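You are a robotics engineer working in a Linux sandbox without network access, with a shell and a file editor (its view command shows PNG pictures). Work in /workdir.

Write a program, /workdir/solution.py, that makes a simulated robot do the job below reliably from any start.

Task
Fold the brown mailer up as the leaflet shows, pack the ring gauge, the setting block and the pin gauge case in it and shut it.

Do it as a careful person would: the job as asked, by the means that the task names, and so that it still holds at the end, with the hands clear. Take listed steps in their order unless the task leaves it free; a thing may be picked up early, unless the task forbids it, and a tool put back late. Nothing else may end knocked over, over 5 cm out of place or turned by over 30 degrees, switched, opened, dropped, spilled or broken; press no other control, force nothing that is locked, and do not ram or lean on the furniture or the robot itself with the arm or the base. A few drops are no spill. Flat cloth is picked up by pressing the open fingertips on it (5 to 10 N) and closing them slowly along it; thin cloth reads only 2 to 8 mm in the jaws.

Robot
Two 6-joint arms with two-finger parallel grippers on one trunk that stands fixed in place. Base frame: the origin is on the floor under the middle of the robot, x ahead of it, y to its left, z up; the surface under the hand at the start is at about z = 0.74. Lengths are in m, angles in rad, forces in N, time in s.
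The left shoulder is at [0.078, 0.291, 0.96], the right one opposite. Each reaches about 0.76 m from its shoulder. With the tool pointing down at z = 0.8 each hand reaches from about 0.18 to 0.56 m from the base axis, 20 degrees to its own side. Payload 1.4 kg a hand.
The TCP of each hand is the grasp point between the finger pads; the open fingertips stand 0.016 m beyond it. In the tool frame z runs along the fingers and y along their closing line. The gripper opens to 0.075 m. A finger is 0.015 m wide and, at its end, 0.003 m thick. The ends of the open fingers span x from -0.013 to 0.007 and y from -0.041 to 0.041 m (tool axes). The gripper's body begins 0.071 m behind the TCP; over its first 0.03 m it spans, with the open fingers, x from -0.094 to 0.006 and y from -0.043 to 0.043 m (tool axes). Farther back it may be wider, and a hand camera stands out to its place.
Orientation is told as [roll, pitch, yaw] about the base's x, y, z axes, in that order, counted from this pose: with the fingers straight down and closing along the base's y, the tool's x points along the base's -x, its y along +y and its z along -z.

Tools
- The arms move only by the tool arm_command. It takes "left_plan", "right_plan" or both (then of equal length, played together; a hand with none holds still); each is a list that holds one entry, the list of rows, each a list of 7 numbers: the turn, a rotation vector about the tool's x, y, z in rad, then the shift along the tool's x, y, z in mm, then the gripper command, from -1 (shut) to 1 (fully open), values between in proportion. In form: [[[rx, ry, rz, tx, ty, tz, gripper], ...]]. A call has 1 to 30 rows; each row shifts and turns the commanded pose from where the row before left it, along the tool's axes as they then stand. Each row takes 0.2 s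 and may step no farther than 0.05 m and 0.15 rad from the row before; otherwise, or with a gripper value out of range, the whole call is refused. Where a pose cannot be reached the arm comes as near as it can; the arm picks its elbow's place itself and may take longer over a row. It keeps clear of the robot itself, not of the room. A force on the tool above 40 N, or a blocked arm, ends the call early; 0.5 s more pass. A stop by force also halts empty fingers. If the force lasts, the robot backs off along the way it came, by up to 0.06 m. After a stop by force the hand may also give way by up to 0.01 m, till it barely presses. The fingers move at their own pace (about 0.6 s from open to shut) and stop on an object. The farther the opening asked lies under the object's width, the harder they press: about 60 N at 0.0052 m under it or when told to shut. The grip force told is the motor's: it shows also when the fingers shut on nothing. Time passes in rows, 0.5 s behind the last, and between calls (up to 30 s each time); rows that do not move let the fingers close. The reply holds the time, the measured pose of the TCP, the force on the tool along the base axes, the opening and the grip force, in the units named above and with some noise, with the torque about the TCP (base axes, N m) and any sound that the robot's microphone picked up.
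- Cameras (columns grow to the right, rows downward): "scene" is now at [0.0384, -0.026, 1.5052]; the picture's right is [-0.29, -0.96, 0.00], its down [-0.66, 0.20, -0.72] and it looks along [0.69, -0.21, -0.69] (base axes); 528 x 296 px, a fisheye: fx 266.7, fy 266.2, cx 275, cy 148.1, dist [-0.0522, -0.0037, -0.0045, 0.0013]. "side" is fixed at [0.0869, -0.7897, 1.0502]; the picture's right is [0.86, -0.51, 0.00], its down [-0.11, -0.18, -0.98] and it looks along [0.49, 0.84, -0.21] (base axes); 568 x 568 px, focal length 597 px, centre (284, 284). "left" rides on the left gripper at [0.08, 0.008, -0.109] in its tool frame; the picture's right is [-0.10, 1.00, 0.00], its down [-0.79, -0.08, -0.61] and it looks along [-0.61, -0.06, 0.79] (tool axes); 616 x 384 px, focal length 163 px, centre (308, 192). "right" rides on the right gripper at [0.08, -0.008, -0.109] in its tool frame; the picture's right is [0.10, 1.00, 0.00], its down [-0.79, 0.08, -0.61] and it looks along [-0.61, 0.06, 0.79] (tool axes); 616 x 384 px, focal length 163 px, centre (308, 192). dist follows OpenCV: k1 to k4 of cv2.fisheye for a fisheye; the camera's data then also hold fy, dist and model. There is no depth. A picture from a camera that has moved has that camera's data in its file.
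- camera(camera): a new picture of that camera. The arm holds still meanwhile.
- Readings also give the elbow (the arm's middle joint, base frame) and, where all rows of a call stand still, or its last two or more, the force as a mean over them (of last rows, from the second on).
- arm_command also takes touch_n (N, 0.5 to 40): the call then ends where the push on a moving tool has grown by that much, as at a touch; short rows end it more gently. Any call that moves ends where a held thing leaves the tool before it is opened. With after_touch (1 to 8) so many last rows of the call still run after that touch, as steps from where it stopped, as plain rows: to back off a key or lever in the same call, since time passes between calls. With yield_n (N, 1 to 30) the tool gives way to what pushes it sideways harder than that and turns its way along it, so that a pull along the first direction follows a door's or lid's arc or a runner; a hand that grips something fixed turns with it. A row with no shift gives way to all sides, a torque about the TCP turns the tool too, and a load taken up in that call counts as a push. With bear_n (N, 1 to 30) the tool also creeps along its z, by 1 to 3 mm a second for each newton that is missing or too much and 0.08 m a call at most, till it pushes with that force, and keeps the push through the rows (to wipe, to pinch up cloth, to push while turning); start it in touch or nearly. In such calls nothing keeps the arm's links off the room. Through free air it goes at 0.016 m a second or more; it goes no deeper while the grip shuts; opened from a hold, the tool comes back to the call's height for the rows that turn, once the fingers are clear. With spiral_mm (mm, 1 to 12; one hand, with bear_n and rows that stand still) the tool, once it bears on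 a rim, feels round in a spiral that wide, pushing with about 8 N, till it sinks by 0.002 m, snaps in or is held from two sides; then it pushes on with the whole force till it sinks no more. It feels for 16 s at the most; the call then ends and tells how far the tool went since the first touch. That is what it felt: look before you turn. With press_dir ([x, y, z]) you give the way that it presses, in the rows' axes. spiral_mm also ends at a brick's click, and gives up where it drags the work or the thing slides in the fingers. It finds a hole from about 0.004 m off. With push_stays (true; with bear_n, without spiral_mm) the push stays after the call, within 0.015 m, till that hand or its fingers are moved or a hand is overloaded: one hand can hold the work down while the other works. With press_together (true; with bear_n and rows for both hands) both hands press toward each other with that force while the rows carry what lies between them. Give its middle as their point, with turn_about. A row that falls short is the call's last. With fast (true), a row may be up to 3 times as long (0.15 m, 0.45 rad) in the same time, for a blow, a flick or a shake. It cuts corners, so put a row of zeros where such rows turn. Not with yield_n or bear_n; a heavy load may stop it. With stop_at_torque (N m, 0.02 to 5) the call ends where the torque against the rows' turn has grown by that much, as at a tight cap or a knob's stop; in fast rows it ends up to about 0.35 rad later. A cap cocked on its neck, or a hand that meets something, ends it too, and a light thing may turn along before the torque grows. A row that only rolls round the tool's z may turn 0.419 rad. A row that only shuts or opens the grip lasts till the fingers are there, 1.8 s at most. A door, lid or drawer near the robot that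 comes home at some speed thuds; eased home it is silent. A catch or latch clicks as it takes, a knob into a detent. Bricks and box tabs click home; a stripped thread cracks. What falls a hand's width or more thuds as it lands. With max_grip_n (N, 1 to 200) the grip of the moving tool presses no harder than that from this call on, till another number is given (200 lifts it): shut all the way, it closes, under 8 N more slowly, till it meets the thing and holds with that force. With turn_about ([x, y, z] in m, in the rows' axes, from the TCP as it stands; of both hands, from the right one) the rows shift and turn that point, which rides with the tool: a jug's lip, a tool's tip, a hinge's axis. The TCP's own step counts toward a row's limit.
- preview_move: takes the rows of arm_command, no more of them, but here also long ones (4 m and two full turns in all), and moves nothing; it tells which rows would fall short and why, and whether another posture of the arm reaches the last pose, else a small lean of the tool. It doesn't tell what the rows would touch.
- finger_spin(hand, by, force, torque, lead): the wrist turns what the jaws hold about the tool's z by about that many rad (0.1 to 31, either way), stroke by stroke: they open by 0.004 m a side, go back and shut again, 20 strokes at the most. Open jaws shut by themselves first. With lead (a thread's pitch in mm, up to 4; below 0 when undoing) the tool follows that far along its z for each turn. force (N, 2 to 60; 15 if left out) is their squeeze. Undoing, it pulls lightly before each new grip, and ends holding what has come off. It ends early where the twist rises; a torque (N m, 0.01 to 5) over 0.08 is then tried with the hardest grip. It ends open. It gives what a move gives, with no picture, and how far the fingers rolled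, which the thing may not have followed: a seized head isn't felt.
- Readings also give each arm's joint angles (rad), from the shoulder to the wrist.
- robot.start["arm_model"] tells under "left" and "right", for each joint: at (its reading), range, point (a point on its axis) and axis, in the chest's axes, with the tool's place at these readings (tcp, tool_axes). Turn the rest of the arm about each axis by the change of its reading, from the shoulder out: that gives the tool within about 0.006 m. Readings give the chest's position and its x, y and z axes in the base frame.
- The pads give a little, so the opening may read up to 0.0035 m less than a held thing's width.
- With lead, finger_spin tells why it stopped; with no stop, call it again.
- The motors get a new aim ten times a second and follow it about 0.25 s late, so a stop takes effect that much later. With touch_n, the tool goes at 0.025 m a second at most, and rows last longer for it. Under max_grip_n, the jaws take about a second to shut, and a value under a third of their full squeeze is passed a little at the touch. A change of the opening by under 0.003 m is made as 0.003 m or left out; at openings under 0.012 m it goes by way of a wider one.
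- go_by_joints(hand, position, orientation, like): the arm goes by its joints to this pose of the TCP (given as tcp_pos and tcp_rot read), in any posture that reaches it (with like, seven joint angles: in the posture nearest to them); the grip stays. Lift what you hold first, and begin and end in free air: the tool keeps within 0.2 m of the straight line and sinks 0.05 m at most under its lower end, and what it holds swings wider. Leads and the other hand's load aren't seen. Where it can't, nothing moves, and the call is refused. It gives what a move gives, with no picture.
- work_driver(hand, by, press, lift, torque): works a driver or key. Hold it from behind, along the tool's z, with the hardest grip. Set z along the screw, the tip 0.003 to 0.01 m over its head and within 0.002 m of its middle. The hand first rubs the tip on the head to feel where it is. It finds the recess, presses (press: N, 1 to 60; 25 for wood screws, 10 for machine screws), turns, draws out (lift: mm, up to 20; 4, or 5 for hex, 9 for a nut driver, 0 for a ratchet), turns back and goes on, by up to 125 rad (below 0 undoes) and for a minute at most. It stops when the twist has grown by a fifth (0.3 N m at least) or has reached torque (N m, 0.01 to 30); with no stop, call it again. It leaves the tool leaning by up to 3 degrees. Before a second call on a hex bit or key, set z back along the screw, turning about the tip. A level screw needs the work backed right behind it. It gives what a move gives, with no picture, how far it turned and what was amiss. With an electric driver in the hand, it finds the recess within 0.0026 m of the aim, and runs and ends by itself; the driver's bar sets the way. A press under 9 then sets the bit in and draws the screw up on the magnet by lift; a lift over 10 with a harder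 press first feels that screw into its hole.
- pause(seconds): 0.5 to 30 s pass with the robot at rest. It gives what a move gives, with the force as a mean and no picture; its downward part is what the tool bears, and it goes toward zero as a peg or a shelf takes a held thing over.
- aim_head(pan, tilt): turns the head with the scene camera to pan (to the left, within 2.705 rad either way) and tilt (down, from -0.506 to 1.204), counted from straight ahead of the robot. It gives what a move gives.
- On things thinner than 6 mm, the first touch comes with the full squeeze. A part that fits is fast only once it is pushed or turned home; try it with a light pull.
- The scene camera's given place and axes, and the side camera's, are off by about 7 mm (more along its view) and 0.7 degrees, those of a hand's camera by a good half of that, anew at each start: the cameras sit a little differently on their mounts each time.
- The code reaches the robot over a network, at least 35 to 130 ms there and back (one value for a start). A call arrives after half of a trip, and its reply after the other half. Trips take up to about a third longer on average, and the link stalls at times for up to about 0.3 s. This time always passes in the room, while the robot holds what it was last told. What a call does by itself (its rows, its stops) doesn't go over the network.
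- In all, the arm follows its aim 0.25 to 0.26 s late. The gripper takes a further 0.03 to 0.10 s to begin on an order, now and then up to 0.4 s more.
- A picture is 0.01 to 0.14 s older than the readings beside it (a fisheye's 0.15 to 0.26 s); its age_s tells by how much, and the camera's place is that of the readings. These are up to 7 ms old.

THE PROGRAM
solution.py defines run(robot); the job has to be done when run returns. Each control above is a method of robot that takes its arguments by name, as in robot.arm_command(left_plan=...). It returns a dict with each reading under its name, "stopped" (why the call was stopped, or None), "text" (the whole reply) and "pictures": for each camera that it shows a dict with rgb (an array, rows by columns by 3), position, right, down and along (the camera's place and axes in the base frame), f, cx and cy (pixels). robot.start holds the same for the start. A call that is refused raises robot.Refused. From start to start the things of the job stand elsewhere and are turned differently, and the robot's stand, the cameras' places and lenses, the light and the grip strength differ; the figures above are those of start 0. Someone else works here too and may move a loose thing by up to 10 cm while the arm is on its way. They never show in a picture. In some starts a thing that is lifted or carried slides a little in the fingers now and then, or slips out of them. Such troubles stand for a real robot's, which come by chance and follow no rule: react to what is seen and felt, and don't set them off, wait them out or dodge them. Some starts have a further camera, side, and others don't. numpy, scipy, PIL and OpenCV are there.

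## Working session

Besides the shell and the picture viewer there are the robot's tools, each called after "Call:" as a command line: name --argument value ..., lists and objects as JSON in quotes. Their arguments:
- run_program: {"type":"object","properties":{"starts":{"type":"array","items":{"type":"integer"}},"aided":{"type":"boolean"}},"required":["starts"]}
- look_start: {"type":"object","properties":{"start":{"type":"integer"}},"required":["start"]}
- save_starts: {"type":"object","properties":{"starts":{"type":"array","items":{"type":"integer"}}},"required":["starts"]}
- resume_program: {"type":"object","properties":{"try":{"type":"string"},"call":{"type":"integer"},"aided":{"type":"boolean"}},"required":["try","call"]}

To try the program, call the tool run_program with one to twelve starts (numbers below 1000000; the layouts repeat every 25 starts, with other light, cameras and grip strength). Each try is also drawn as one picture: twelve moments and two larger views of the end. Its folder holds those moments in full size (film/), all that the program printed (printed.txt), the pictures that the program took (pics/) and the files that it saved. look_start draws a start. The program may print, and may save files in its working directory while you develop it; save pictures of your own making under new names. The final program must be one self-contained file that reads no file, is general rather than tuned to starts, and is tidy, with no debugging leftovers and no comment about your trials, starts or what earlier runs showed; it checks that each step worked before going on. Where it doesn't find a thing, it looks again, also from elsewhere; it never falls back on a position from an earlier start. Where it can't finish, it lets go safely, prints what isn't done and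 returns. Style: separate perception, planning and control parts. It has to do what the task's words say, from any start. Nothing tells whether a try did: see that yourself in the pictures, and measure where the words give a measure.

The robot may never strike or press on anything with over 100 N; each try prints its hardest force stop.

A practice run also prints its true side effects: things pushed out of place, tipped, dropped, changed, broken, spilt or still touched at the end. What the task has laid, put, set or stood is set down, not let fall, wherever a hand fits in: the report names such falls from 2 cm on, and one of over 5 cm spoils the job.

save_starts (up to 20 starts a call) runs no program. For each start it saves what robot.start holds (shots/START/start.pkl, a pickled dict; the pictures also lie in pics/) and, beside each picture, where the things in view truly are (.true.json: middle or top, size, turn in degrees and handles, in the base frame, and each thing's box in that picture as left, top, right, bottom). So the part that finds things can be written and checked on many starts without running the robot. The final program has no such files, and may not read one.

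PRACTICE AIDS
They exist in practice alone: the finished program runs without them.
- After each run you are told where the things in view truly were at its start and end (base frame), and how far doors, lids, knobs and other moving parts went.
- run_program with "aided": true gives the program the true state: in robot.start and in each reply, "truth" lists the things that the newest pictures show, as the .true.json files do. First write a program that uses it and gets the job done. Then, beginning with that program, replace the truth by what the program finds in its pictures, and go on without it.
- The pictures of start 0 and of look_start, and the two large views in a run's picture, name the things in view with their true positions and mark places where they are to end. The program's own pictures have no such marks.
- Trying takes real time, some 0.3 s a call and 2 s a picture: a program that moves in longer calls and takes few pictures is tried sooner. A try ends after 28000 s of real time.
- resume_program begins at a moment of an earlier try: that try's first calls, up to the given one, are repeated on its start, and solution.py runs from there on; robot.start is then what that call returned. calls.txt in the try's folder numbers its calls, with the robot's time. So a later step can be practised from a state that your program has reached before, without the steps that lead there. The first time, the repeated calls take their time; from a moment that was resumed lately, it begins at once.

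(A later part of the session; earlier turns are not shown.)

```bash
cd /workdir && cat src/f_job.py
```

```text
# ----------------------------------------------------------------------------------------------------------------
# The job
# ----------------------------------------------------------------------------------------------------------------

TABLE = flat_frame(0, 0, 0)
HEAD_TILT = 1.1
TRIES, MISHAPS = 5, 10
UPRIGHT = {'front': (90, 55, 100), 'back': (90, 55, 100)}


class Job:
    """Does the steps in their order, looks after each, and repeats one that did not work."""

    def __init__(self, robot):
        self.robot, self.calibration = robot, Calibration()
        self.hands = Hands(robot, self.calibration)
        self.box = self.bench = self.places = self.place = self.held = self.lid = None
        self.angles, self.gauges, self.mishaps = dict(FLAT), {}, 0

    def steps(self):
        return [('find the mailer', self.survey),
                ('clear the gauges out of the way', self.clear_table),
                ('raise the back wall', self.raise_back),
                ('raise the front wall', self.raise_front),
                ('crease the back wall', self.crease_back),
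                ('fold the left ears in', lambda: self.fold_ears('left')),
                ('fold the right ears in', lambda: self.fold_ears('right')),
                ('stand the back wall upright', self.clamp_back_wall),
                ('bend the lid out of the way', self.bend_lid_back),
                ('lock the left side wall', lambda: self.roll_side('left', lambda: self.hold('right', 'side'))),
                ('lock the right side wall', lambda: self.roll_side('right', self.clamp_side_wall)),
                *((f'pack the {name}', lambda name=name: self.pack(name)) for name in GAUGES),
                ('fold the left wing in', self.hold_lid),
                ('fold the right wing in', self.fold_right_wing),
                ('fold the tuck flap', self.fold_tuck),
                ('shut the lid', self.shut_lid)]

    # --- looking

    def picture(self, camera):
        reply = self.robot.camera(camera=camera)
        return self.calibration.correct(Picture(camera, reply['pictures'][camera], {**self.hands.reply, **reply}))

    def look(self, expected=None):
        """Measures the box frame, and the folds that expected names, each with its likely angle and its range."""
        expected = expected or {}
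        pictures = [self.picture(camera) for camera in ('scene', *(SIDE if expected else ()))]
        self.angles.update({name: likely for name, (likely, _, _) in expected.items()})
        self.box, self.angles = track_mailer(pictures, self.box, self.angles, {n: e[1:] for n, e in expected.items()})

    def gauge_picture(self, camera, name, inside=False):
        """A picture in which the mailer and the other gauges count as hidden; inside, the mailer's floor does not."""
        picture = self.picture(camera)
        picture.robot += mailer_parts(self.box, self.angles, FLAT if inside else PANELS)
        picture.robot += [(frame, GAUGES[other].margin) for other, frame in self.gauges.items() if other != name]
        return picture

    def seek_on_bench(self, name, posture):
        self.both(TABLE, [posture])
        area = self.bench.near - 40, self.bench.far + 60, self.bench.right - 60, self.bench.left - 20
        for camera in ('scene', *SIDE):
            found = find_gauge(self.gauge_picture(camera, name), name, area, 0.5)
            if found:
                return found
        return None

    def seek_in_tray(self, name, hand):
        self.do(hand, [Stroke(30, OVER_TRAY[abs(self.in_box(hand).tip[1]) < WALL_Y:])])
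        x, y, _ = self.box.p
        found = find_gauge(self.gauge_picture(hand, name, True), name, (x - 45, x + 45, y - 85, y + 85), 0.3, CARD)
        self.do(hand, [Stroke(30, OVER_TRAY[::-1])])
        return found

    def locate(self, name, tray=False):
        """Seeks a gauge all over the bench, with the head and both hands and from two postures, and in the tray."""
        found = (self.seek_on_bench(name, PARK) or tray and self.seek_in_tray(name, 'left')
                 or self.seek_on_bench(name, LOOK_OUT) or tray and self.seek_in_tray(name, 'right'))
        if not found:
            raise Trouble(f'the {name} is nowhere to be seen')
        self.gauges[name] = found

    # --- acting

    def do(self, hand, strokes):
        self.hands.perform(hand, self.box, strokes)

    def both(self, frame, ways, step=30):
        self.hands.move({hand: [way.for_hand(hand).out_of(frame) for way in ways] for hand in SIDE}, step)

    def each(self, ways, step):
        """Moves both hands together, each through its own waypoints in the box frame."""
        self.hands.move({hand: [way.for_hand(hand).out_of(self.box) for way in ways[hand]] for hand in SIDE}, step)

    def in_box(self, hand):
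        """A hand's waypoint in the box frame, told for the left hand."""
        return self.hands.aim(hand).out_of(self.box.inverse()).for_hand(hand)

    def hold(self, hand, where):
        """Holds the blank down with one hand, after dragging it back if it has strayed."""
        self.drag_to(self.place, 3)
        if self.held != (hand, where):
            self.let_go()
            self.held = hand, where
            self.do(hand, plan_hold(HOLDS[where]))

    def let_go(self):
        if not self.held:
            return
        (hand, where), self.held = self.held, None
        if where == 'wing':
            self.do(hand, plan_wing_release(self.lid) + plan_wing_trim(self.lid))
            self.look({'left wing': (90, 30, 130)})
        else:
            self.do(hand, (plan_release if where in HOLDS else plan_unclamp)(self.in_box(hand)))
            self.look({'front': (84, 55, 95), 'back': (82, 55, 95), 'lid': (-18, -40, 10)} if where == 'ears' else None)

    def count(self, mishap):
        self.mishaps += 1
        if self.mishaps > MISHAPS:
            raise Trouble(f'too much went wrong; at last {mishap}')
        print('Trying again:', mishap)

    def recover(self):
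        """Takes both hands off the work after a move that went wrong, and puts back a gauge that one of them holds."""
        if self.hands.carrying:
            name, hand, at = self.hands.carrying
            with suppress(Trouble):
                high = self.hands.aim(hand).shifted(0, 0, 110 - self.hands.tip(hand)[2])
                self.hands.move({hand: [high, at.opened(high.width).shifted(0, 0, 100)]}, 20)
                self.set_down(name, hand, at, (50, 20, 5), 24)
        self.held = self.hands.carrying = None
        for hand in SIDE:
            with suppress(Trouble):
                self.hands.back_off(hand)
        for hand in SIDE:
            with suppress(Trouble):
                self.hands.perform(hand, self.box or flat_frame(375, 0, 0), [Stroke(30, [STANDBY])])

    def attempt(self, action):
        """Does an action, and tells whether it went without a mishap."""
        try:
            action()
        except Mishap as mishap:
            self.count(mishap)
            self.recover()
            return False
        return True

    def insist(self, action, expected, done):
        """Repeats an action until the pictures show what it is meant to do."""
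        for _ in range(TRIES):
            self.attempt(action)
            self.look(expected)
            if done():
                return
        raise Trouble(f'{TRIES} tries did not do it' + ''.join(f', {name} at {self.angles[name]:.0f}' for name in expected))

    def drag_to(self, goal, slack=1.4):
        def drag():
            hold = drag_hold(self.box)
            self.both(self.box, [hold.pressing(0, 0, 0).shifted(0, 0, z) for z in (90, 5)])
            self.both(self.box, [hold], 5)
            for _ in range(8):
                before = self.hands.tips()
                self.hands.move(drag_leg({hand: self.hands.aim(hand) for hand in SIDE}, before, self.box, goal), 5)
                self.box = dragged = carried_along(self.box, before, self.hands.tips())
                self.look()
                if close_together(self.box, goal, 1) or not close_together(self.box, dragged, 7):
                    break
            resting = {hand: self.hands.aim(hand)._replace(tip=tip, force=NO_FORCE) for hand, tip in self.hands.tips().items()}
            self.hands.move({hand: [resting[hand].shifted(0, 0, z) for z in (0, 8, 40, 90)] for hand in SIDE}, 12)
            self.both(self.box, [STANDBY])
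        self.place = goal
        if not close_together(self.box, goal, slack):
            self.let_go()
            self.insist(drag, {}, lambda: close_together(self.box, goal, slack))

    # --- getting ready

    def seek_blank(self):
        """Gives a picture of the head camera and the rough frame of the flat blank in it."""
        for posture in (PARK, LOOK_OUT):
            self.both(TABLE, [posture])
            overview = self.picture('scene')
            blank = find_blank(overview)
            if blank:
                return overview, blank
        raise Trouble('the blank is nowhere to be seen')

    def survey(self):
        """Finds the blank and the bench, and calibrates both arms against the blank's outline."""
        self.robot.aim_head(pan=0, tilt=HEAD_TILT)
        overview, self.box = self.seek_blank()
        for _ in range(TRIES):
            self.calibration.forget()
            self.box = self.calibration.learn(overview, self.box)
            middle = work_places(find_bench(overview, self.box))[0].p[1]
            above = flat_frame(np.clip(self.box.p[0], 345, 390), middle, 0)
            for hand in SIDE:
                for view in CALIBRATION_WAYS:
                    self.hands.perform(hand, above, [Stroke(30, [view] * 2)])
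                    self.box = self.calibration.learn(self.picture(hand), self.box)
                self.hands.perform(hand, TABLE, [Stroke(30, [PARK])])
            overview, blank = self.seek_blank()
            if self.calibration.sound() and close_together(blank, self.box, 3):
                self.bench = find_bench(overview, self.box)
                self.places = work_places(self.bench)
                return
            self.box = blank
        raise Trouble('the hand cameras do not make out the blank')

    def clear_table(self):
        for name in reversed(GAUGES):
            self.locate(name)
        in_the_way = folding_space(self.box, self.places)
        for _, name in product(range(TRIES), GAUGES):
            if in_the_way(name, self.gauges[name].p):
                self.attempt(lambda: self.shift_gauge(name, in_the_way))
                self.locate(name)
        self.both(self.box, [STANDBY])
        self.look()

    # --- folding the tray

    def raise_back(self):
        def lift_wing():
            self.hold('right', 'lid')
            self.do('left', plan_wing_lift(self.angles['left wing']))

        def lift_back():
            if self.angles['left wing'] < 12:
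                self.insist(lift_wing, {'left wing': (24, 0, 45)}, lambda: self.angles['left wing'] >= 12)
            self.hold('right', 'base against the back' if self.box.p[0] > 295 else 'base near the beam')
            self.do('left', plan_back_lift())

        def bend_back():
            self.place = flat_frame(max(self.place.p[0], 300), self.place.p[1], 0)
            self.hold('right', 'side')
            self.do('left', plan_back_crease(self.angles['back'], False))
        self.drag_to(self.places[0])
        self.insist(lift_back, {'back': (45, 0, 70), 'lid': (0, -10, 40), 'left wing': (24, 0, 45)}, lambda: self.angles['back'] > 22)
        self.insist(bend_back, {'back': (62, 30, 85), 'lid': (0, -10, 40)}, lambda: self.angles['back'] > 45)

    def raise_front(self):
        def lift():
            self.drag_to(self.place, 3)
            self.let_go()
            self.look({'back': (52, 25, 80)})
            back, hold = self.angles['back'], HOLDS['base against the front']
            self.do('right', plan_front_wait())
            self.do('left', plan_rock(back, self.angles['front']))
            self.do('right', [Stroke(5, [under_front(24)])])
            self.do('left', [Stroke(5, [on_lid(back + 8)])] + plan_hold(hold)[:1])
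            self.held = 'left', 'base against the front'
            self.each({'left': [hold], 'right': [under_front(24, inward=4, lift=3.5)]}, 10)
            self.do('right', plan_front_lift())

        def crease():
            self.hold('right', 'side')
            self.do('left', plan_front_crease(self.angles['front']))
        self.drag_to(self.places[1])
        self.insist(lift, {'front': (40, 0, 70)}, lambda: self.angles['front'] > 22)
        self.insist(crease, {'front': (70, 20, 100)}, lambda: self.angles['front'] > 55)

    def crease_back(self):
        def crease():
            self.hold('right', 'side')
            self.do('left', plan_back_crease(self.angles['back'], True))
        self.insist(crease, {'back': (80, 40, 105), 'lid': (0, -10, 40)}, lambda: self.angles['back'] > 62)

    def fold_ears(self, hand):
        for end, wall in ((1, 'back'), (-1, 'front')):
            def fold():
                self.hold(OTHER[hand], 'side')
                self.do(hand, plan_ear(end))
            ear = f'{hand} {wall} ear'
            self.insist(fold, {wall: (70, 40, 100), ear: (92, 0, 130)}, lambda: self.angles[ear] > 75)

    def clamp_back_wall(self):
        """Leaves the right hand holding the back wall upright by its ear."""
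        def clamp():
            self.hold('left', 'side')
            self.do('right', plan_back_upright() + plan_front_upright() + plan_ear_pinch(9) + plan_ear_clamp(9))
            self.do('left', plan_release(self.in_box('left')))
            self.held = 'right', 'ears'
        if self.held != ('right', 'ears'):
            self.insist(clamp, UPRIGHT, lambda: self.held and self.angles['back'] > 83)

    def clamp_side_wall(self):
        """Leaves the left hand holding the tray by its finished side wall."""
        if self.held != ('left', 'wall'):
            self.do('left', plan_wall_clamp())
            self.let_go()
            self.held = 'left', 'wall'

    def bend_lid_back(self):
        def bend():
            self.clamp_back_wall()
            if self.angles['left wing'] > 10:
                self.do('left', plan_lid_push(142, 125, 110))
            self.do('left', plan_lid_push(10, 140, 122))
        self.insist(bend, {'lid': (-15, -40, 20), 'left wing': (2, -25, 40)},
                    lambda: self.angles['lid'] < -6 and self.angles['left wing'] < 14)

    def roll_side(self, hand, steady):
        outer, ridge, inner = (f'{hand} {part}' for part in ('outer', 'ridge', 'inner'))

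        def curl():
            steady()
            self.do(hand, plan_curl(side_edge_height(hand, self.angles)))

        def roll():
            steady()
            self.hands.clicks = 0
            self.do(hand, plan_roll())
            self.hands.arms[hand].contact = RIDGE_CONTACT
            self.do(hand, plan_ridge_press())
            for force in RIDGE_FORCES:
                self.do(hand, plan_ridge_cycle(force))
                if self.hands.clicks >= 2:
                    break
            self.do(hand, plan_ridge_release())
            self.hands.arms[hand].contact = FINGERTIP
        self.insist(curl, {inner: (20, 0, 60), ridge: (10, 0, 40)}, lambda: side_edge_height(hand, self.angles) > 25)
        self.insist(roll, {outer: (90, 0, 95), ridge: (90, 0, 100), inner: (90, 0, 120)}, lambda: self.hands.clicks >= 2)
        self.angles.update({part: 90 for part in (outer, ridge, inner, f'{hand} front ear', f'{hand} back ear')}, front=87, back=87)

    # --- packing

    def surroundings(self):
        return Surroundings(self.bench, self.box, self.angles, self.gauges)

    def take(self, name, leans):
        """Grips a gauge and lifts it a little. Gives the grasp, or None if the gauge cannot be reached so."""
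        for _ in range(2 * TRIES):
            grasp = self.surroundings().grasp(name, leans)
            if not grasp:
                return None
            hand, at = grasp.hand, grasp.way
            self.hands.move({hand: [hover(at, 130), hover(at, 60)]})
            x, y, _ = self.gauges[name].p
            seen = find_gauge(self.gauge_picture(hand, name), name, (x - 30, x + 30, y - 30, y + 30), 0.45)
            if seen:
                self.gauges[name] = seen
                again = self.surroundings().grasp(name, leans)
                if not again or again.hand != hand or np.trace(again.way.R.T @ at.R) < 2.8:
                    self.hands.move({hand: [hover(at, 130)]})
                    continue
                grasp, at = again, again.way
                shut = GAUGES[name].width - 10
                self.hands.follow({hand: [hover(at, 30), at.shifted(0, 0, 6), at]}, 10)
                down = self.hands.aim(hand)
                self.hands.move({hand: [down.opened(shut + 10)] + [down.opened(shut)] * 3 + [down.opened(shut).shifted(0, 0, 12)]}, 5)
                if self.hands.grips(hand, GAUGES[name].width):
                    self.hands.carrying = name, hand, at
                    return grasp
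                self.hands.move({hand: [down.opened(shut), down]}, 6)
            self.hands.move({hand: [hover(at, 130)]})
            self.locate(name)
        raise Trouble(f'the {name} could not be gripped')

    def set_down(self, name, hand, at, heights, gap):
        """Lowers a held gauge until it bears on what is under it, and opens the jaws by a gap."""
        at = at.opened(GAUGES[name].width - 10)
        self.hands.follow({hand: [at.shifted(0, 0, z) for z in heights]}, 10)
        down = self.hands.aim(hand).shifted(0, 0, -heights[-1])
        self.hands.move({hand: [down.pressing(0, 0, -3)]}, 3)
        self.hands.carrying = None
        free = down.opened(GAUGES[name].width + gap)._replace(tip=self.hands.tip(hand) + UP)
        self.hands.move({hand: [down, free, free]}, 3)
        self.hands.move({hand: [free.shifted(0, 0, 25), free.shifted(0, 0, 105)]}, 10)

    def shift_gauge(self, name, in_the_way):
        """Moves a gauge, low over the table, to a free place within easy reach."""
        grasp = self.take(name, (-12, 0, 12, PACKING_LEAN, 36, 46))
        if grasp:
            at, held = self.surroundings().parking_way(name, grasp, in_the_way), self.hands.aim(grasp.hand)
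            self.hands.move({grasp.hand: [held.shifted(0, 0, 20), at.opened(held.width).shifted(0, 0, 35)]}, 15)
            self.set_down(name, grasp.hand, at, (20, 5), 24)

    def pack(self, name):
        def carry():
            grasp = self.take(name, (PACKING_LEAN,))
            if not grasp:
                return self.shift_gauge(name, folding_space(self.box, [self.box] * 2))
            hand, at = grasp.hand, slot_way(name, self.box)
            beside = at.shifted(*(self.box.R[:, 1] * (SIDE[hand] * 200 - SLOTS[name])))
            self.hands.move({hand: [self.hands.aim(hand).shifted(0, 0, 20), beside.shifted(0, 0, 30),
                                    beside.shifted(0, 0, 100), at.shifted(0, 0, 100)]}, 20)
            self.set_down(name, hand, at, (85, 50, 18, 5), 6)
            self.gauges[name] = self.seek_in_tray(name, hand) or self.box.then(flat_frame(0, SLOTS[name], 0))
        self.let_go()
        for _ in range(TRIES):
            self.locate(name, tray=True)
            if not lies_in_tray(self.gauges[name], self.box):
                self.attempt(carry)
            if lies_in_tray(self.gauges[name], self.box):
                return
        raise Trouble(f'the {name} could not be packed')

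    # --- shutting

    def pinch_wing(self, hand):
        """Folds a wing flat against the lid while the other hand, which holds the lid, pushes back."""
        self.do(hand, plan_wing_approach(self.lid))
        ways, holder = [way.for_hand(hand).out_of(self.box) for way in wing_fold_ways(self.lid)], self.hands.aim(OTHER[hand])
        self.hands.move({hand: ways, OTHER[hand]: [holder.pressing(*(holder.force - 0.6 * way.force)) for way in ways]}, 6)

    def hold_lid(self):
        """Leaves the left hand holding the open lid, with the left wing folded against it."""
        def pinch():
            self.let_go()
            self.both(self.box, [STANDBY])
            self.look({'lid': (-16, -35, 10), 'tuck': (0, -20, 30)})
            self.lid = np.clip(self.angles['lid'], -14, -6)
            self.do('right', plan_tuck_clamp(self.lid))
            self.pinch_wing('left')
            self.do('left', [Stroke(4, [bearing(wing_way(self.lid, 180), 14)])])
            self.do('right', plan_tuck_unclamp(self.lid))
            self.held, self.angles['left wing'] = ('left', 'wing'), 172
        if self.held != ('left', 'wing'):
            self.insist(pinch, {'lid': (-14, -25, 10)}, lambda: self.held and 1.3 * CARD < self.hands.width('left') < 4 * CARD)

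    def fold_right_wing(self):
        def fold():
            self.hold_lid()
            self.pinch_wing('right')
            self.do('right', plan_wing_release(self.lid) + plan_wing_trim(self.lid))
        self.insist(fold, {'lid': (-14, -25, 10), 'right wing': (90, 0, 130)}, lambda: self.angles['right wing'] > 72)

    def fold_tuck(self):
        """Leaves the right hand astride the lid and its folded tuck flap."""
        def fold():
            self.hold_lid()
            self.do('right', plan_tuck_fold(self.lid))
        self.insist(fold, {'lid': (-14, -25, 10), 'tuck': (112, 0, 130)}, lambda: self.held and self.angles['tuck'] > 85)
        self.let_go()

    def shut_lid(self):
        self.do('right', plan_shut(self.lid))
        self.look({'lid': (90, 20, 95), 'tuck': (90, 40, 120)})
        if self.angles['lid'] < 78:
            raise Trouble('the lid does not stay shut')


def run(robot):
    job = Job(robot)
    steps = job.steps()
    for number, (name, step) in enumerate(steps):
        try:
            step()
        except Exception as trouble:
            print(f'Could not {name}: {trouble}. Not done:', '; '.join(name for name, _ in steps[number:]))
            with suppress(robot.Refused):
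                job.recover()
            return
    print('The mailer is folded, packed and shut.')
```

```bash
cd /workdir && cat src/d_plan.py
```

```text
# ----------------------------------------------------------------------------------------------------------------
# Planning: strokes in the box frame. All are told for the left hand; the right hand plays them mirrored.
# ----------------------------------------------------------------------------------------------------------------

UP, NO_FORCE, MIRROR = vec(0, 0, 1), vec(0, 0, 0), vec(1, -1, 1)
OPEN = 75.0
PAD = 7                 # half the width of a fingertip
HINGE_X, WALL_Y, WALL_HEIGHT, LID_LENGTH = 61.5, 100, 74.5, 119


class Way(namedtuple('Way', 'tip R width force', defaults=(0.0, NO_FORCE))):
    """A waypoint: the point between the fingertips, the tool's axes, the opening and the force to press with."""

    def shifted(self, *shift):
        return self._replace(tip=self.tip + shift)

    def pressing(self, *force):
        return self._replace(force=vec(*force))

    def opened(self, width):
        return self._replace(width=float(width))

    def out_of(self, frame):
        """The same waypoint, given in a frame, told in that frame's parent."""
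        return Way(frame.point(self.tip), frame.R @ self.R, self.width, frame.R @ self.force)

    def for_hand(self, hand):
        flip = MIRROR if hand == 'right' else np.ones(3)
        return Way(self.tip * flip, self.R * np.outer(flip, flip), self.width, self.force * flip)

    def toward(self, other, part):
        spin = Rotation.from_matrix(self.R.T @ other.R).as_rotvec()
        return Way(self.tip + (other.tip - self.tip) * part, self.R @ Rotation.from_rotvec(spin * part).as_matrix(),
                   self.width + (other.width - self.width) * part, self.force + (other.force - self.force) * part)

    def joints(self, hand):
        return inverse(hand, Frame(self.tip - self.R @ FINGERTIP, self.R))

    def within_reach(self, hand):
        """The same waypoint, leaned as little as is needed to keep the joints off their ends."""
        way = self
        for _ in range(20):
            if way.joints(hand)[1] > 4:
                break
            leaned = (way._replace(R=turn(axis, step) @ way.R) for axis in range(3) for step in (-1.5, 1.5))
            way = max(leaned, key=lambda way: way.joints(hand)[1])
        return way


# step: mm a row. grip: the most that the jaws may press. stray: how far from its aim the tip may end.
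# dwell: seconds to stay at the end, since a crease takes time to set.
Stroke = namedtuple('Stroke', 'step ways grip stray dwell', defaults=(None, None, None))


def attitude(camera, out, back):
    """Tool axes. camera: where the hand's camera stands (180 toward the robot, 90 toward the hand's own side);
    out and back: how far the hand leans to its own side and toward the robot."""
    return turn(0, -out) @ turn(1, -back) @ turn(2, camera - 180) @ TOOL_DOWN


def way(tip, lean, width=0, force=NO_FORCE):
    return Way(vec(*tip), attitude(*lean), float(width), vec(*force))


def sweep(first, last, step):
    return np.linspace(first, last, int(np.ceil(abs(last - first) / step)) + 1)


PARK = way((370, 345, 265), (180, -12, 15))                 # in the table frame: out of the head camera's view
LOOK_OUT = way((340, 250, 220), (180, 0, 20), OPEN)         # in the table frame: a second place to look from
STANDBY = way((0, 240, 120), (110, 28, 8), 70)
CALIBRATION_WAYS = [way(tip, lean, OPEN) for tip, lean in (
    ((20, 170, 110), (180, 0, 0)), ((50, 60, 90), (180, 10, 30)), ((60, 180, 100), (180, 55, 12)),
    ((0, 60, 100), (235, 30, 15)), ((10, 40, 80), (140, 15, 25)), ((-40, 110, 90), (90, 10, 10)),
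    ((10, 190, 110), (90, 42, 0)), ((70, 180, 100), (72, 45, 22)), ((70, 130, 130), (100, 65, 8)))]


def work_places(bench):
    """Where the blank has to lie to raise its lid, and where for all the rest: clear of the leaflet, the table's
    edge, the wall and the robot's own beam."""
    y = min(0, bench.left - 500)
    return [flat_frame(x, y, 0) for x in (min(max(335, bench.near + 35), bench.far - 335), max(375, bench.near + 70))]


# --- holding and dragging the flat parts

def touch_down(x, y, lean, width, force):
    """The waypoint with the lowest corner of the fingertips on flat card."""
    axes = attitude(*lean)
    return Way(vec(x, y, CARD + PAD * abs(axes[2, 0]) + (width / 2 + 3) * abs(axes[2, 1])), axes, width, vec(*force))


HOLDS = {'lid': touch_down(190, 5, (160, 35, 30), 0, (0, -3, -12)),
         'base against the back': touch_down(0, -10, (90, 30, 10), 0, (0, 0, -16)),
         'base near the beam': touch_down(0, -10, (90, 30, 3), 0, (0, 0, -16)),
         'base against the front': touch_down(5, 0, (125, 40, -10), 0, (-3, 0, -16)),
         'side': touch_down(-10, 187, (90, 41, 0), 65, (0, 0, -16))}
DRAG_FORCE = vec(0, 0, -5)


def drag_hold(box):
    return touch_down(ramp(box.p[0], 320, 20, 350, 0), 135, (80, 20, 0), 0, DRAG_FORCE)


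def plan_hold(hold):
    free = hold.pressing(0, 0, 0)
    return [Stroke(30, [free.shifted(0, 0, z) for z in (100, 42, 5)]), Stroke(10, [hold.pressing(0, 0, hold.force[2]), hold])]


def plan_release(hold):
    free = hold.pressing(0, 0, 0)
    return [Stroke(15, [free.shifted(0, 0, z) for z in (0, 8, 50)]), Stroke(30, [free.shifted(0, 0, 100), STANDBY])]


def drag_leg(aims, tips, box, goal):
    """The next table-frame waypoints of two hands that press on the blank and drag it toward a goal."""
    def shifts(frame):
        return {hand: frame.point(box.local(tip)) - tip for hand, tip in tips.items()}
    part = min(1, 30 / max(np.linalg.norm(shift) for shift in shifts(goal).values()))
    leg = shifts(flat_frame(*(flat_pose(box) + part * (flat_pose(goal) - flat_pose(box)))))
    return {hand: [aims[hand].shifted(*shift).pressing(*(DRAG_FORCE + 2.5 * shift / max(np.linalg.norm(shift), 8)))]
            for hand, shift in leg.items()}


def close_together(box, other, slack):
    return (np.abs(flat_pose(box) - flat_pose(other)) < slack * vec(5, 9, 2)).all()


def carried_along(box, before, after):
    """Where the blank is once two fingertips on it have gone from some places to others."""
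    a, b = (np.array([tips[hand] * [1, 1, 0] for hand in SIDE]) for tips in (before, after))
    spin = turn(2, atan2(*(b[0] - b[1])[1::-1]) - atan2(*(a[0] - a[1])[1::-1]))
    return Frame(b.mean(0) - spin @ a.mean(0), spin).then(box)


# --- lifting a flap off the table by its cut edge, with the inner face of one open finger

def edge_way(hinge, outward, angle, radius, lean, width, lift=0, inward=0, down=0, deep=0):
    """lift, inward and down are forces; deep is how far the fingertip reaches past the edge."""
    radial, normal = outward * cos(angle) + UP * sin(angle), UP * cos(angle) - outward * sin(angle)
    axes = attitude(*lean)
    to_middle = -axes[:, 1] * np.sign(axes[:, 1] @ outward)
    tip = hinge + radius * radial + to_middle * width / 2 + axes[:, 2] * deep + UP * PAD * abs(axes[2, 0])
    return Way(tip, axes, width, normal * lift - radial * inward - UP * down)


def plan_catch(edge, angle, length, down, inward):
    """Brings the finger to the edge of a flap: along the table if the flap lies on or near it."""
    down *= ramp(angle, 2, 1, 4, 0.3, 9, 0.3, 10, 0)
    beside = edge(angle, length + 8)
    slide = [edge(angle, length + 8 * (1 - k), down=down * (0.7 + 0.3 * k), inward=inward * k) for k in sweep(0, 1, 0.125)]
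    return [Stroke(30, [beside.shifted(0, 0, 60), beside.shifted(0, 0, 8)]),
            Stroke(5, [beside] + slide + slide[-1:] * 2 + [edge(angle, length, down=down / 2, inward=inward)])]


def gap_under(angle, length):
    """How far a fingertip can reach below the edge of a flap that has been lifted before."""
    return np.clip(length * sin(angle), 0, 11)


def plan_wing_lift(angle):
    """Bends the lid's wing up, so that fingers can slide under the lid."""
    def edge(a, radius=65.5, **forces):
        return edge_way(vec(203, 92, 0), vec(0, 1, 0), a, radius, (180, 7 + 0.3 * a, 20), 70, deep=gap_under(angle, 65), **forces)

    def rise(first, last):
        return [edge(a, inward=ramp(a, 20, 8, 50, 5.6), lift=ramp(a, 0, 0, 14, 3)) for a in sweep(first, last, 5)]
    off = edge(25, 76)
    return [Stroke(30, [way((150, 190, 100), (180, 7, 20), 70)]), *plan_catch(edge, angle, 65.5, 6, 8),
            Stroke(8, rise(angle, 30), stray=22), Stroke(8, rise(30, 66)),
            Stroke(8, [edge(40, inward=4, lift=1), edge(25, inward=1), off, off.shifted(0, 0, 15), off.shifted(0, 0, 50)]),
            Stroke(30, [STANDBY])]


def front_edge(angle, radius, y, width, out=5, **more):
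    lean = (90, out, ramp(angle, 20, 22, 45, 24, 90, 10, 136, 8, 160, 0))
    return edge_way(vec(-HINGE_X, y, 0), vec(-1, 0, 0), angle, radius, lean, width, **more)


ABOVE_FRONT = way((-100, 150, 125), (90, 15, 7), 50)


def under_front(angle, radius=73, **forces):
    return front_edge(angle, radius, 60, ramp(angle, 25, OPEN, 50, 42), 10, deep=ramp(angle, 35, 19, 70, 14), **forces)


def plan_front_wait():
    waiting = under_front(24).shifted(-24, 0, 0)
    return [Stroke(30, [ABOVE_FRONT, waiting.shifted(0, 0, 70), waiting.shifted(0, 0, 20)]), Stroke(10, [waiting])]


def on_lid(angle):
    return way(vec(HINGE_X, 30, HINGE_Z) + turn(1, -angle) @ vec(140, 0, 5.5), (110, 22, 22))


def plan_rock(back, front):
    """Presses the raised lid back a little: the blank rocks on the back wall's foot, and its front leaves the table."""
    return [Stroke(30, [way((40, 150, 160), (110, 25, 15)), on_lid(back + 12)]), Stroke(6, [on_lid(back - ramp(front, 8, 14, 22, 9))])]


def plan_front_lift():
    rise = [under_front(a, inward=ramp(a, 30, 4, 55, 4, 80, 0), lift=ramp(a, 30, 3.5, 70, 4.5)) for a in sweep(24, 85, 5)]
    return [Stroke(7, rise), Stroke(10, [under_front(70), under_front(55), under_front(42), under_front(42, 84), under_front(48, 110)]),
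            Stroke(30, [ABOVE_FRONT, STANDBY])]


def plan_front_crease(angle):
    """Folds the front wall far over, since card springs about halfway back."""
    def push(a, force):
        return front_edge(a, ramp(a, 75, 73, 105, 58), -45, ramp(a, 80, 40, 130, 50), 26, lift=force, deep=ramp(a, 75, 13, 105, 0),
                          inward=min(force, ramp(a, 50, 0, 60, 2.5, 100, 2.5, 115, 0)))
    start = min(angle, 60) - 5
    return [Stroke(30, [ABOVE_FRONT, push(start, 0).shifted(-8, 0, 50)]), Stroke(12, [push(start, 0).shifted(-8, 0, 0)]),
            Stroke(8, [push(a, ramp(a, start, 0, 80, 4)) for a in sweep(start, 134, 7)]), Stroke(4, [push(150, 19)] * 4 + [push(146, 11)], dwell=8),
            Stroke(10, [push(a, ramp(a, 70, 0, 136, 4)) for a in sweep(134, 55, 8)]),
            Stroke(30, [push(55, 0).shifted(-5, 0, 50), ABOVE_FRONT, STANDBY])]


def side_edge_height(hand, angles):
    inner = PANELS[f'{hand} inner']
    return panel_frames(flat_frame(0, 0, 0), angles)[f'{hand} inner'].point(vec(*inner.outline[-1], 0))[2]


def plan_curl(height):
    """Bends the inner side wall, whose edge is at some height, further up, so that fingers can slide under it."""
    angle = ramp(height, 0, 0, 26, 20)

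    def edge(a, radius=75, **forces):
        lean = (180, ramp(a, 0, 8, 50, 23, 84, 20), 22)
        return edge_way(vec(-12, 179, 0), vec(0, 1, 0), a, radius, lean, 45, deep=gap_under(angle, 75), **forces)
    rise = [edge(a, inward=ramp(a, 25, 7, 50, 5, 84, 3), lift=ramp(a, 0, 0, 20, 2.2)) for a in sweep(angle, 84, 4)]
    return [*plan_catch(edge, angle, 75, 2.5, 9), Stroke(8, rise),
            Stroke(8, [edge(67, inward=2, lift=1), edge(50, inward=1), edge(34), edge(34, 95)]), Stroke(30, [STANDBY.shifted(0, 40, 0)])]


# --- the back wall and the lid, pushed from behind

def behind_back(angle, radius, y, lean, force=0):
    radial, normal = vec(cos(angle), 0, sin(angle)), vec(-sin(angle), 0, cos(angle))
    tip = vec(HINGE_X, y, HINGE_Z) + radius * radial - ramp(angle, 0, 1.4, 60, 4, 120, 3, 180, 1.4) * normal
    return way(tip, lean, 0, force * normal)


def plan_back_lift():
    """Slides shut fingers under the raised wing and the lid, and lifts them with the back wall."""
    def push(a, force):
        return behind_back(a, ramp(a, 0, 140, 90, 135), 70, (180, ramp(a, 10, 58, 25, 66, 100, 60), ramp(a, 0, 10, 60, 5, 90, 0)), force)
    lean = (180, 54, 10)
    return [Stroke(30, [way((190, 200, 80), (180, 40, 15)), way((200, 185, 30), lean)]),
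            Stroke(10, [way((200, 175, 11), lean), way((200, 122, 10), lean)]),
            Stroke(7, [way((200, 102, 14), (180, 56, 10), 0, (0, -1, 1)), way((199, 82, 22), (180, 58, 10), 0, (0, -1, 1))]),
            Stroke(10, [push(a, 2) for a in sweep(15, 86, 5)]), Stroke(15, [push(a, 0) for a in sweep(75, 35, 10)]),
            Stroke(30, [push(35, 0).shifted(0, 140, 0), way((100, 260, 130), (170, 45, 10)), STANDBY])]


def plan_back_crease(angle, fully):
    """Pushes the lid over toward the front; fully, it slides down to the back wall and presses that over too."""
    def push(a, force=0):
        lean = (180, ramp(a, 55, 63, 120, 58, 150, 45), ramp(a, 0, 10, 60, 5, 90, 0))
        return behind_back(a, ramp(a, 55, 140, 95, 165), ramp(a, 55, 70, 95, 30), lean, force)

    def press(a, force):
        return behind_back(a, 57, 20, (95, 28, -5), force)
    start = min(angle, 75) - 12
    aside = [way((100, 260, 130), (170, 45, 10)), push(start)._replace(tip=push(start).tip * [1, 0, 1] + [0, 205, 0])]
    strokes = [Stroke(30, aside), Stroke(15, [push(start)]),
               Stroke(10, [push(a, ramp(a, 50, 0, 100, 1.5)) for a in sweep(start, 125, 5)])]
    if fully:
        slide = [behind_back(130, 155, 20, (145, 48, 0), 1.5), behind_back(133, 120, 20, (110, 36, 0), 2),
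                 behind_back(134, 85, 20, (100, 30, -3), 3), press(134, 4)]
        strokes += [Stroke(10, slide), Stroke(4, [press(148, 20)] * 4 + [press(142, 6)], dwell=8), Stroke(8, [press(138, 3)]),
                    Stroke(15, slide[::-1])]
    end = push(65 if fully else 50)
    return strokes + [Stroke(18, [push(a) for a in sweep(125, 65 if fully else 50, 10)]),
                      Stroke(30, [end.shifted(0, 145, 0), aside[0], STANDBY])]


def plan_back_upright():
    def push(a, y=132, force=0):
        return behind_back(a, 140, y, (180, 52, 10), force)
    return [Stroke(30, [way((70, 250, 90), (175, 50, 15)), push(52, 210), push(52)]),
            Stroke(8, [push(75), push(95, force=1)]), Stroke(5, [push(72)]),
            Stroke(30, [push(70, 210), way((70, 250, 130), (160, 45, 10)), STANDBY])]


def plan_front_upright():
    def at(x, z, force=0):
        return way((x, 60, z), (95, 22, 8), 0, (force, 0, 0))
    return [Stroke(30, [way((-80, 170, 120), (95, 25, 8)), at(-112, 95), at(-112, 52)]),
            Stroke(6, [at(-85, 54, 0.5), at(-62, 56, 1.5)]), Stroke(4, [at(-86, 56)]), Stroke(30, [at(-92, 110), STANDBY])]


def plan_lid_push(y, z, x):
    """Bends the upright lid, or its wing, backward."""
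    def at(x, y, force=0):
        return way((x, y, z), (180, ramp(y, 0, 22, 60, 10), 58), 0, (force, 0, 0))
    return [Stroke(30, [at(0, 190), at(20, y)]), Stroke(8, [at(x, y, 3)]), Stroke(10, [at(30, y)]), Stroke(30, [at(0, 190), STANDBY])]


# --- the ears

def plan_ear(end):
    """Folds the front (end -1) or back (end 1) ear in, right over to its wall."""
    def lean(a):
        if end < 0:
            return (ramp(a, 0, 253, 45, 240, 90, 240, 135, 100, 180, 90), ramp(a, 0, 36, 60, 42, 135, 45, 180, 32),
                    ramp(a, 0, 7, 40, 16, 90, 16, 112, 24, 135, 0, 180, -18))
        return (ramp(a, 90, 195, 135, 62), ramp(a, 40, 58, 60, 54, 150, 50),
                ramp(a, 0, 30, 30, 34, 90, 34, 110, 38, 135, 24, 150, 22, 180, 28))

    def push(a, force=0, radius=44, gap=0, height=22, least_lean=0):
        wall = ramp(a, 60, 80, 150, 72)
        up, inward = vec(end * cos(wall), 0, sin(wall)), vec(-end * sin(wall), 0, cos(wall))
        radial, normal = vec(0, cos(a), 0) + sin(a) * inward, vec(0, -sin(a), 0) + cos(a) * inward
        tip = vec(end * HINGE_X, WALL_Y, HINGE_Z) + height * up + radius * radial - (6 + gap) * normal
        return way(tip, lean(max(a, least_lean)), 0, force * normal)
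    beside = push(0, radius=95, gap=36)
    turn_round = way((-20, 245, 100), (200, 38, 15)) if end < 0 else way((70, 265, 100), (185, 48, 22))
    back_out = [push(a, ramp(a, 100, 0, 178, 1), least_lean=140) for a in sweep(170, 60, 7.5)]
    return [Stroke(30, [turn_round, beside.shifted(0, 15, 25), beside]), Stroke(15, [push(0, gap=36)]),
            Stroke(7, [push(a, 2) for a in sweep(0, 178, 7.5)]), Stroke(6, back_out),
            Stroke(20, [push(50, radius=90, height=30, least_lean=140)]), Stroke(30, [way((0, 230, 70), (100, 48, 8)), STANDBY])]


def over_ears(x, z, width, down=0):
    return way((x, 98, z), (180, 0, 28), width, (0, 0, -down))


def plan_ear_pinch(x):
    """Takes the ears that lie at x lightly between the fingers."""
    return [Stroke(30, [way((-25, 200, 120), (180, 5, 25), 40), over_ears(-30, 110, 40), over_ears(x - 13, 80, 40)]),
            Stroke(12, [over_ears(x, 27, 40)]), Stroke(4, [over_ears(x, 27, 12)]), Stroke(3, [over_ears(x, 27, 0)] * 6, grip=6)]


def plan_ear_clamp(x):
    """Draws pinched ears down, which stands their end walls upright, and grips them."""
    return [Stroke(3, [over_ears(x, 14, 0, 3), over_ears(x, 11, 0, 7), over_ears(x, 11, 0, 11)]),
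            Stroke(3, [over_ears(x, 11, 0, 11)] * 4, grip=200)]


def plan_wall_clamp():
    def at(z, width, down=0):
        return way((5, WALL_Y, z), (180, 0, 24), width, (0, 0, -down))
    return [Stroke(30, [way((-25, 200, 120), (180, 5, 25), 40), at(110, 40).shifted(-25, 0, 0)]),
            Stroke(10, [at(70, 40), at(30, 40), at(26, 20)]), Stroke(4, [at(26, 0)] * 3 + [at(26, 0, 12)])]


def plan_unclamp(clamp):
    free = clamp.pressing(0, 0, 0)
    return [Stroke(5, [free, free.opened(34).shifted(0, 0, 2)], grip=200), Stroke(10, [over_ears(-5, 45, 34), over_ears(-20, 105, 34)]),
            Stroke(30, [way((-25, 200, 120), (180, 5, 25), 40), STANDBY])]


# --- the side walls

def plan_roll():
    """Raises the curled side wall with one finger, rolls its inner half over the ears and pinches both halves."""
    def finger(y, z, out, back, width, force=(0, 0)):
        return way((-2, y + cos(out) * width / 2, z - sin(out) * width / 2), (180, out, back), width, (0, *force))

    def rise(a):
        slope, reach = a + ramp(a, 0, 36, 20, 45), ramp(a, 70, 30, 90, 42)
        y = 103.3 + 78 * cos(a) + reach * cos(slope) + 4 * sin(slope)
        z = HINGE_Z + 78 * sin(a) + reach * sin(slope) - 4 * cos(slope)
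        return finger(y, z, ramp(a, 15, 48, 70, 15), ramp(a, 0, 10, 50, 22), ramp(a, 35, 0, 75, OPEN), (-1.2 * sin(slope), 1.2 * cos(slope)))

    def over(a):
        radius, force = ramp(a, 90, 52, 170, 56), ramp(a, 120, 3, 160, 1)
        y, z = WALL_Y - radius * sin(a) + 3 * cos(a), 76 + radius * cos(a) + 2 * sin(a)
        width = min(OPEN, 105 - y + ramp(a, 100, 26, 125, 10, 150, 0))
        return finger(y, z, ramp(a, 30, 15, 90, 3, 150, 0), 22, width, (-force * cos(a), -force * sin(a)))

    def pinch(width, z=18):
        return way((6, WALL_Y, z), (180, 0, 24), width)
    return [Stroke(30, [finger(285, 60, 30, 0, 0), finger(268, 18, 48, 0, 0)]), Stroke(15, [finger(230, 16, 48, 0, 0)]),
            Stroke(10, [rise(a) for a in sweep(5, 90, 5)]), Stroke(8, [over(a) for a in sweep(60, 120, 10)]),
            Stroke(4, [over(a) for a in sweep(125, 170, 5)] + [pinch(0)] * 4), Stroke(4, [pinch(30, 21).shifted(6, 4, 0)])]


RIDGE_CONTACT = vec(6, 0, -62)      # where the root of the fingers meets the wall's ridge, in the tool frame
RIDGE_FORCES = 17, 23, 27, 29, 30, 30, 31, 31, 32, 32, 33, 33, 34, 34


def on_ridge(z, width, down=0):
    return way((38, 110, z), (180, -4, 36), width, (0, 0, -down))


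def plan_ridge_press():
    """Presses on the ridge while the fingers pinch the wall lightly, so that its tabs find their slots."""
    return [Stroke(4, [on_ridge(28, 36)]), Stroke(3, [on_ridge(19, 36), on_ridge(17, 36, 12), on_ridge(17, 36, 12)]),
            Stroke(3, [on_ridge(17, 0, 12)] * 8, grip=8)]


def plan_ridge_cycle(force):
    """Pinching leads the tabs to their slots; with the pinch eased, the ears under the ridge can settle."""
    return [Stroke(3, [on_ridge(17, 0, force)] * 6, grip=200), Stroke(3, [on_ridge(17, 16, force)] * 15)]


def plan_ridge_release():
    return [Stroke(4, [on_ridge(17, 40, 10), on_ridge(30, 40)], grip=200), Stroke(10, [over_ears(5, 60, 40), over_ears(-20, 105, 40)]),
            Stroke(30, [way((-25, 200, 120), (180, 5, 25), 40), STANDBY])]


# --- the lid

def lid_frame(lid):
    """z runs up the lid, x out of its outer face."""
    return Frame(vec(HINGE_X, 0, WALL_HEIGHT), turn(1, -lid))


def tuck_frame(lid, tuck):
    return lid_frame(lid).then(Frame(vec(0, 0, LID_LENGTH), turn(1, -tuck)))


def bearing(way, down):
    return way._replace(force=way.force - down * UP)


def tuck_clamp_way(lid, width, y=58):
    return way((0, y, 32), (90, 52, 0), width).out_of(tuck_frame(lid, 16))


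def beside_tuck(lid, y):
    return tuck_clamp_way(lid, 60, y).shifted(12, 0, 0.3 * (y - 58))


def plan_tuck_clamp(lid):
    shut = tuck_clamp_way(lid, 0)
    return [Stroke(30, [way((40, 260, 220), (120, 40, 15), 60), beside_tuck(lid, 130)]), Stroke(12, [beside_tuck(lid, 58)]),
            Stroke(4, [shut, shut, bearing(shut, 10)])]


def plan_tuck_unclamp(lid):
    clear = beside_tuck(lid, 130)
    return [Stroke(8, [tuck_clamp_way(lid, 0), tuck_clamp_way(lid, 30)]), Stroke(15, [clear, clear.shifted(-15, 60, -20)])]


def wing_way(lid, a, force=0, radius=None, gap=0):
    """One finger pushes the wing from behind; the other then passes behind the lid, and both pinch wing and lid."""
    radius = radius or ramp(a, 60, 44, 130, 32)
    x = -radius * sin(a) + ramp(a, 0, 5 + gap, 60, 3, 90, 0, 130, -2)
    y = 92 + radius * cos(a) + ramp(a, 0, 0, 60, 3, 90, 1.4, 180, 0)
    width = ramp(a, 0, 24, 60, 54, 100, 52, 125, 42) if a < 125 else (a < 178) * max(ramp(a, 125, 12, 160, 1.4) - x, 0)
    lean = (90, ramp(y, 60, 74, 150, 66), ramp(y, 100, 0, 140, 3, 200, 12))
    return way((x + width / 2, y, 38), lean, width, (-cos(a) * force, -sin(a) * force, 0)).out_of(lid_frame(lid))


def plan_wing_approach(lid):
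    return [Stroke(30, [way((60, 280, 150), (120, 40, 15), 30), wing_way(lid, 0, radius=100, gap=20), wing_way(lid, 0, gap=20)]),
            Stroke(8, [wing_way(lid, 0)])]


def wing_fold_ways(lid):
    return [wing_way(lid, a, ramp(a, 0, 0, 15, 4, 110, 4.5, 140, 0)) for a in sweep(7.5, 180, 7.5)] + [wing_way(lid, 180)] * 3


def plan_wing_release(lid):
    return [Stroke(4, [wing_way(lid, 180)]), Stroke(8, [wing_way(lid, a) for a in sweep(172.5, 60, 7.5)] + [wing_way(lid, 50, radius=100)]),
            Stroke(30, [way((0, 230, 150), (90, 40, 25))])]


def plan_wing_trim(lid):
    """Pushes a wing, which has been folded too far, out again until it stands square to the lid."""
    def at(x, y):
        return way((x, y, 55), (90, 4, 66)).out_of(lid_frame(lid))
    return [Stroke(30, [at(-105, 170), at(-95, 45)]), Stroke(10, [at(-46, 45)]), Stroke(4, [at(-46, 84)] * 2),
            Stroke(10, [at(-46, 72), at(-95, 72)]), Stroke(30, [at(-105, 170), STANDBY])]


def astride(point, tilt, width, force):
    """A hand that comes from the side, with its closing line tilted in the box's x-z plane and centred on a point."""
    return way((0, 0, PAD * sin(35)), (90, 35, 0), width).out_of(Frame(point, turn(1, -tilt))).pressing(*force)


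def tuck_way(lid, tuck, tilt, width=None, gap=0, reach=44, clear=0, fold=0, pull=0, close=0):
    """One finger on the outside of the tuck flap, the other behind the lid. fold presses on the flap, pull along the
    lid and close on it."""
    flap, top = tuck_frame(lid, tuck), lid_frame(lid)
    if width is None:
        width = min((HINGE_Z + reach * sin(tuck) - HINGE_Z * cos(tuck)) / cos(lid - tilt) + gap, OPEN)
    middle = flap.point([HINGE_Z + clear, 0, reach]) + vec(cos(tilt), 0, sin(tilt)) * width / 2
    return astride(middle, tilt, width, -fold * flap.R[:, 0] - pull * top.R[:, 2] - close * top.R[:, 0])


def plan_tuck_fold(lid):
    above = tuck_way(lid, 0, 22, 10, reach=95, clear=25).shifted(0, 60, 0)
    fold = [tuck_way(lid, a, ramp(a, 0, 22, 110, 8), ramp(a, 0, 10, 60, 56), reach=ramp(a, 0, 50, 50, 44),
                     clear=ramp(a, 0, 12, 40, 4, 80, 1, 100, 0), fold=ramp(a, 0, 0, 15, 4.5)) for a in sweep(0, 110, 5)]
    return [Stroke(30, [way((40, 230, 240), (90, 40, 20), 20), above, tuck_way(lid, 0, 22, 10, reach=52, clear=25)]), Stroke(6, fold)]


def plan_shut(lid):
    """Swings the lid down with the tuck flap pinched to it, lets the flap in behind the front wall and presses."""
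    def swing(a, squeeze=0):
        held = tuck_way(a, ramp(a, 0, 110, 20, 116), ramp(a, lid, 8, 10, 0, 30, 2, 66, 32), gap=ramp(a, lid, 12, 15, 0),
                        pull=ramp(a, 0, 3, 35, 0.5), close=ramp(a, 15, 0, 40, 1))
        return held.opened(held.width - squeeze)

    def press(a, tilt, width, force):
        top = lid_frame(a)
        middle = top.point([HINGE_Z, 0, LID_LENGTH - 45]) - vec(cos(tilt), 0, sin(tilt)) * width / 2
        return astride(middle, tilt, width, -force * top.R[:, 0])
    home = [press(a, ramp(a, 70, 25, 90, 15), OPEN, ramp(a, 70, 3, 90, 8)) for a in sweep(74, 90, 4)]
    return [Stroke(5, [swing(a) for a in sweep(lid, 38, 4)[1:]]), Stroke(2, [swing(38, 9)] * 6, grip=12),
            Stroke(4, [swing(a, 9) for a in sweep(38, 66, 3)]), Stroke(3, [press(67, 30, 55, 2)]),
            Stroke(4, [press(70, 25, OPEN, 3)] + home + [press(90, 15, OPEN, 10)] * 2, grip=200),
            Stroke(8, [press(a, 15, OPEN, 0) for a in (90, 75, 50)]), Stroke(30, [way((0, 250, 170), (110, 25, 10), OPEN), STANDBY])]
```

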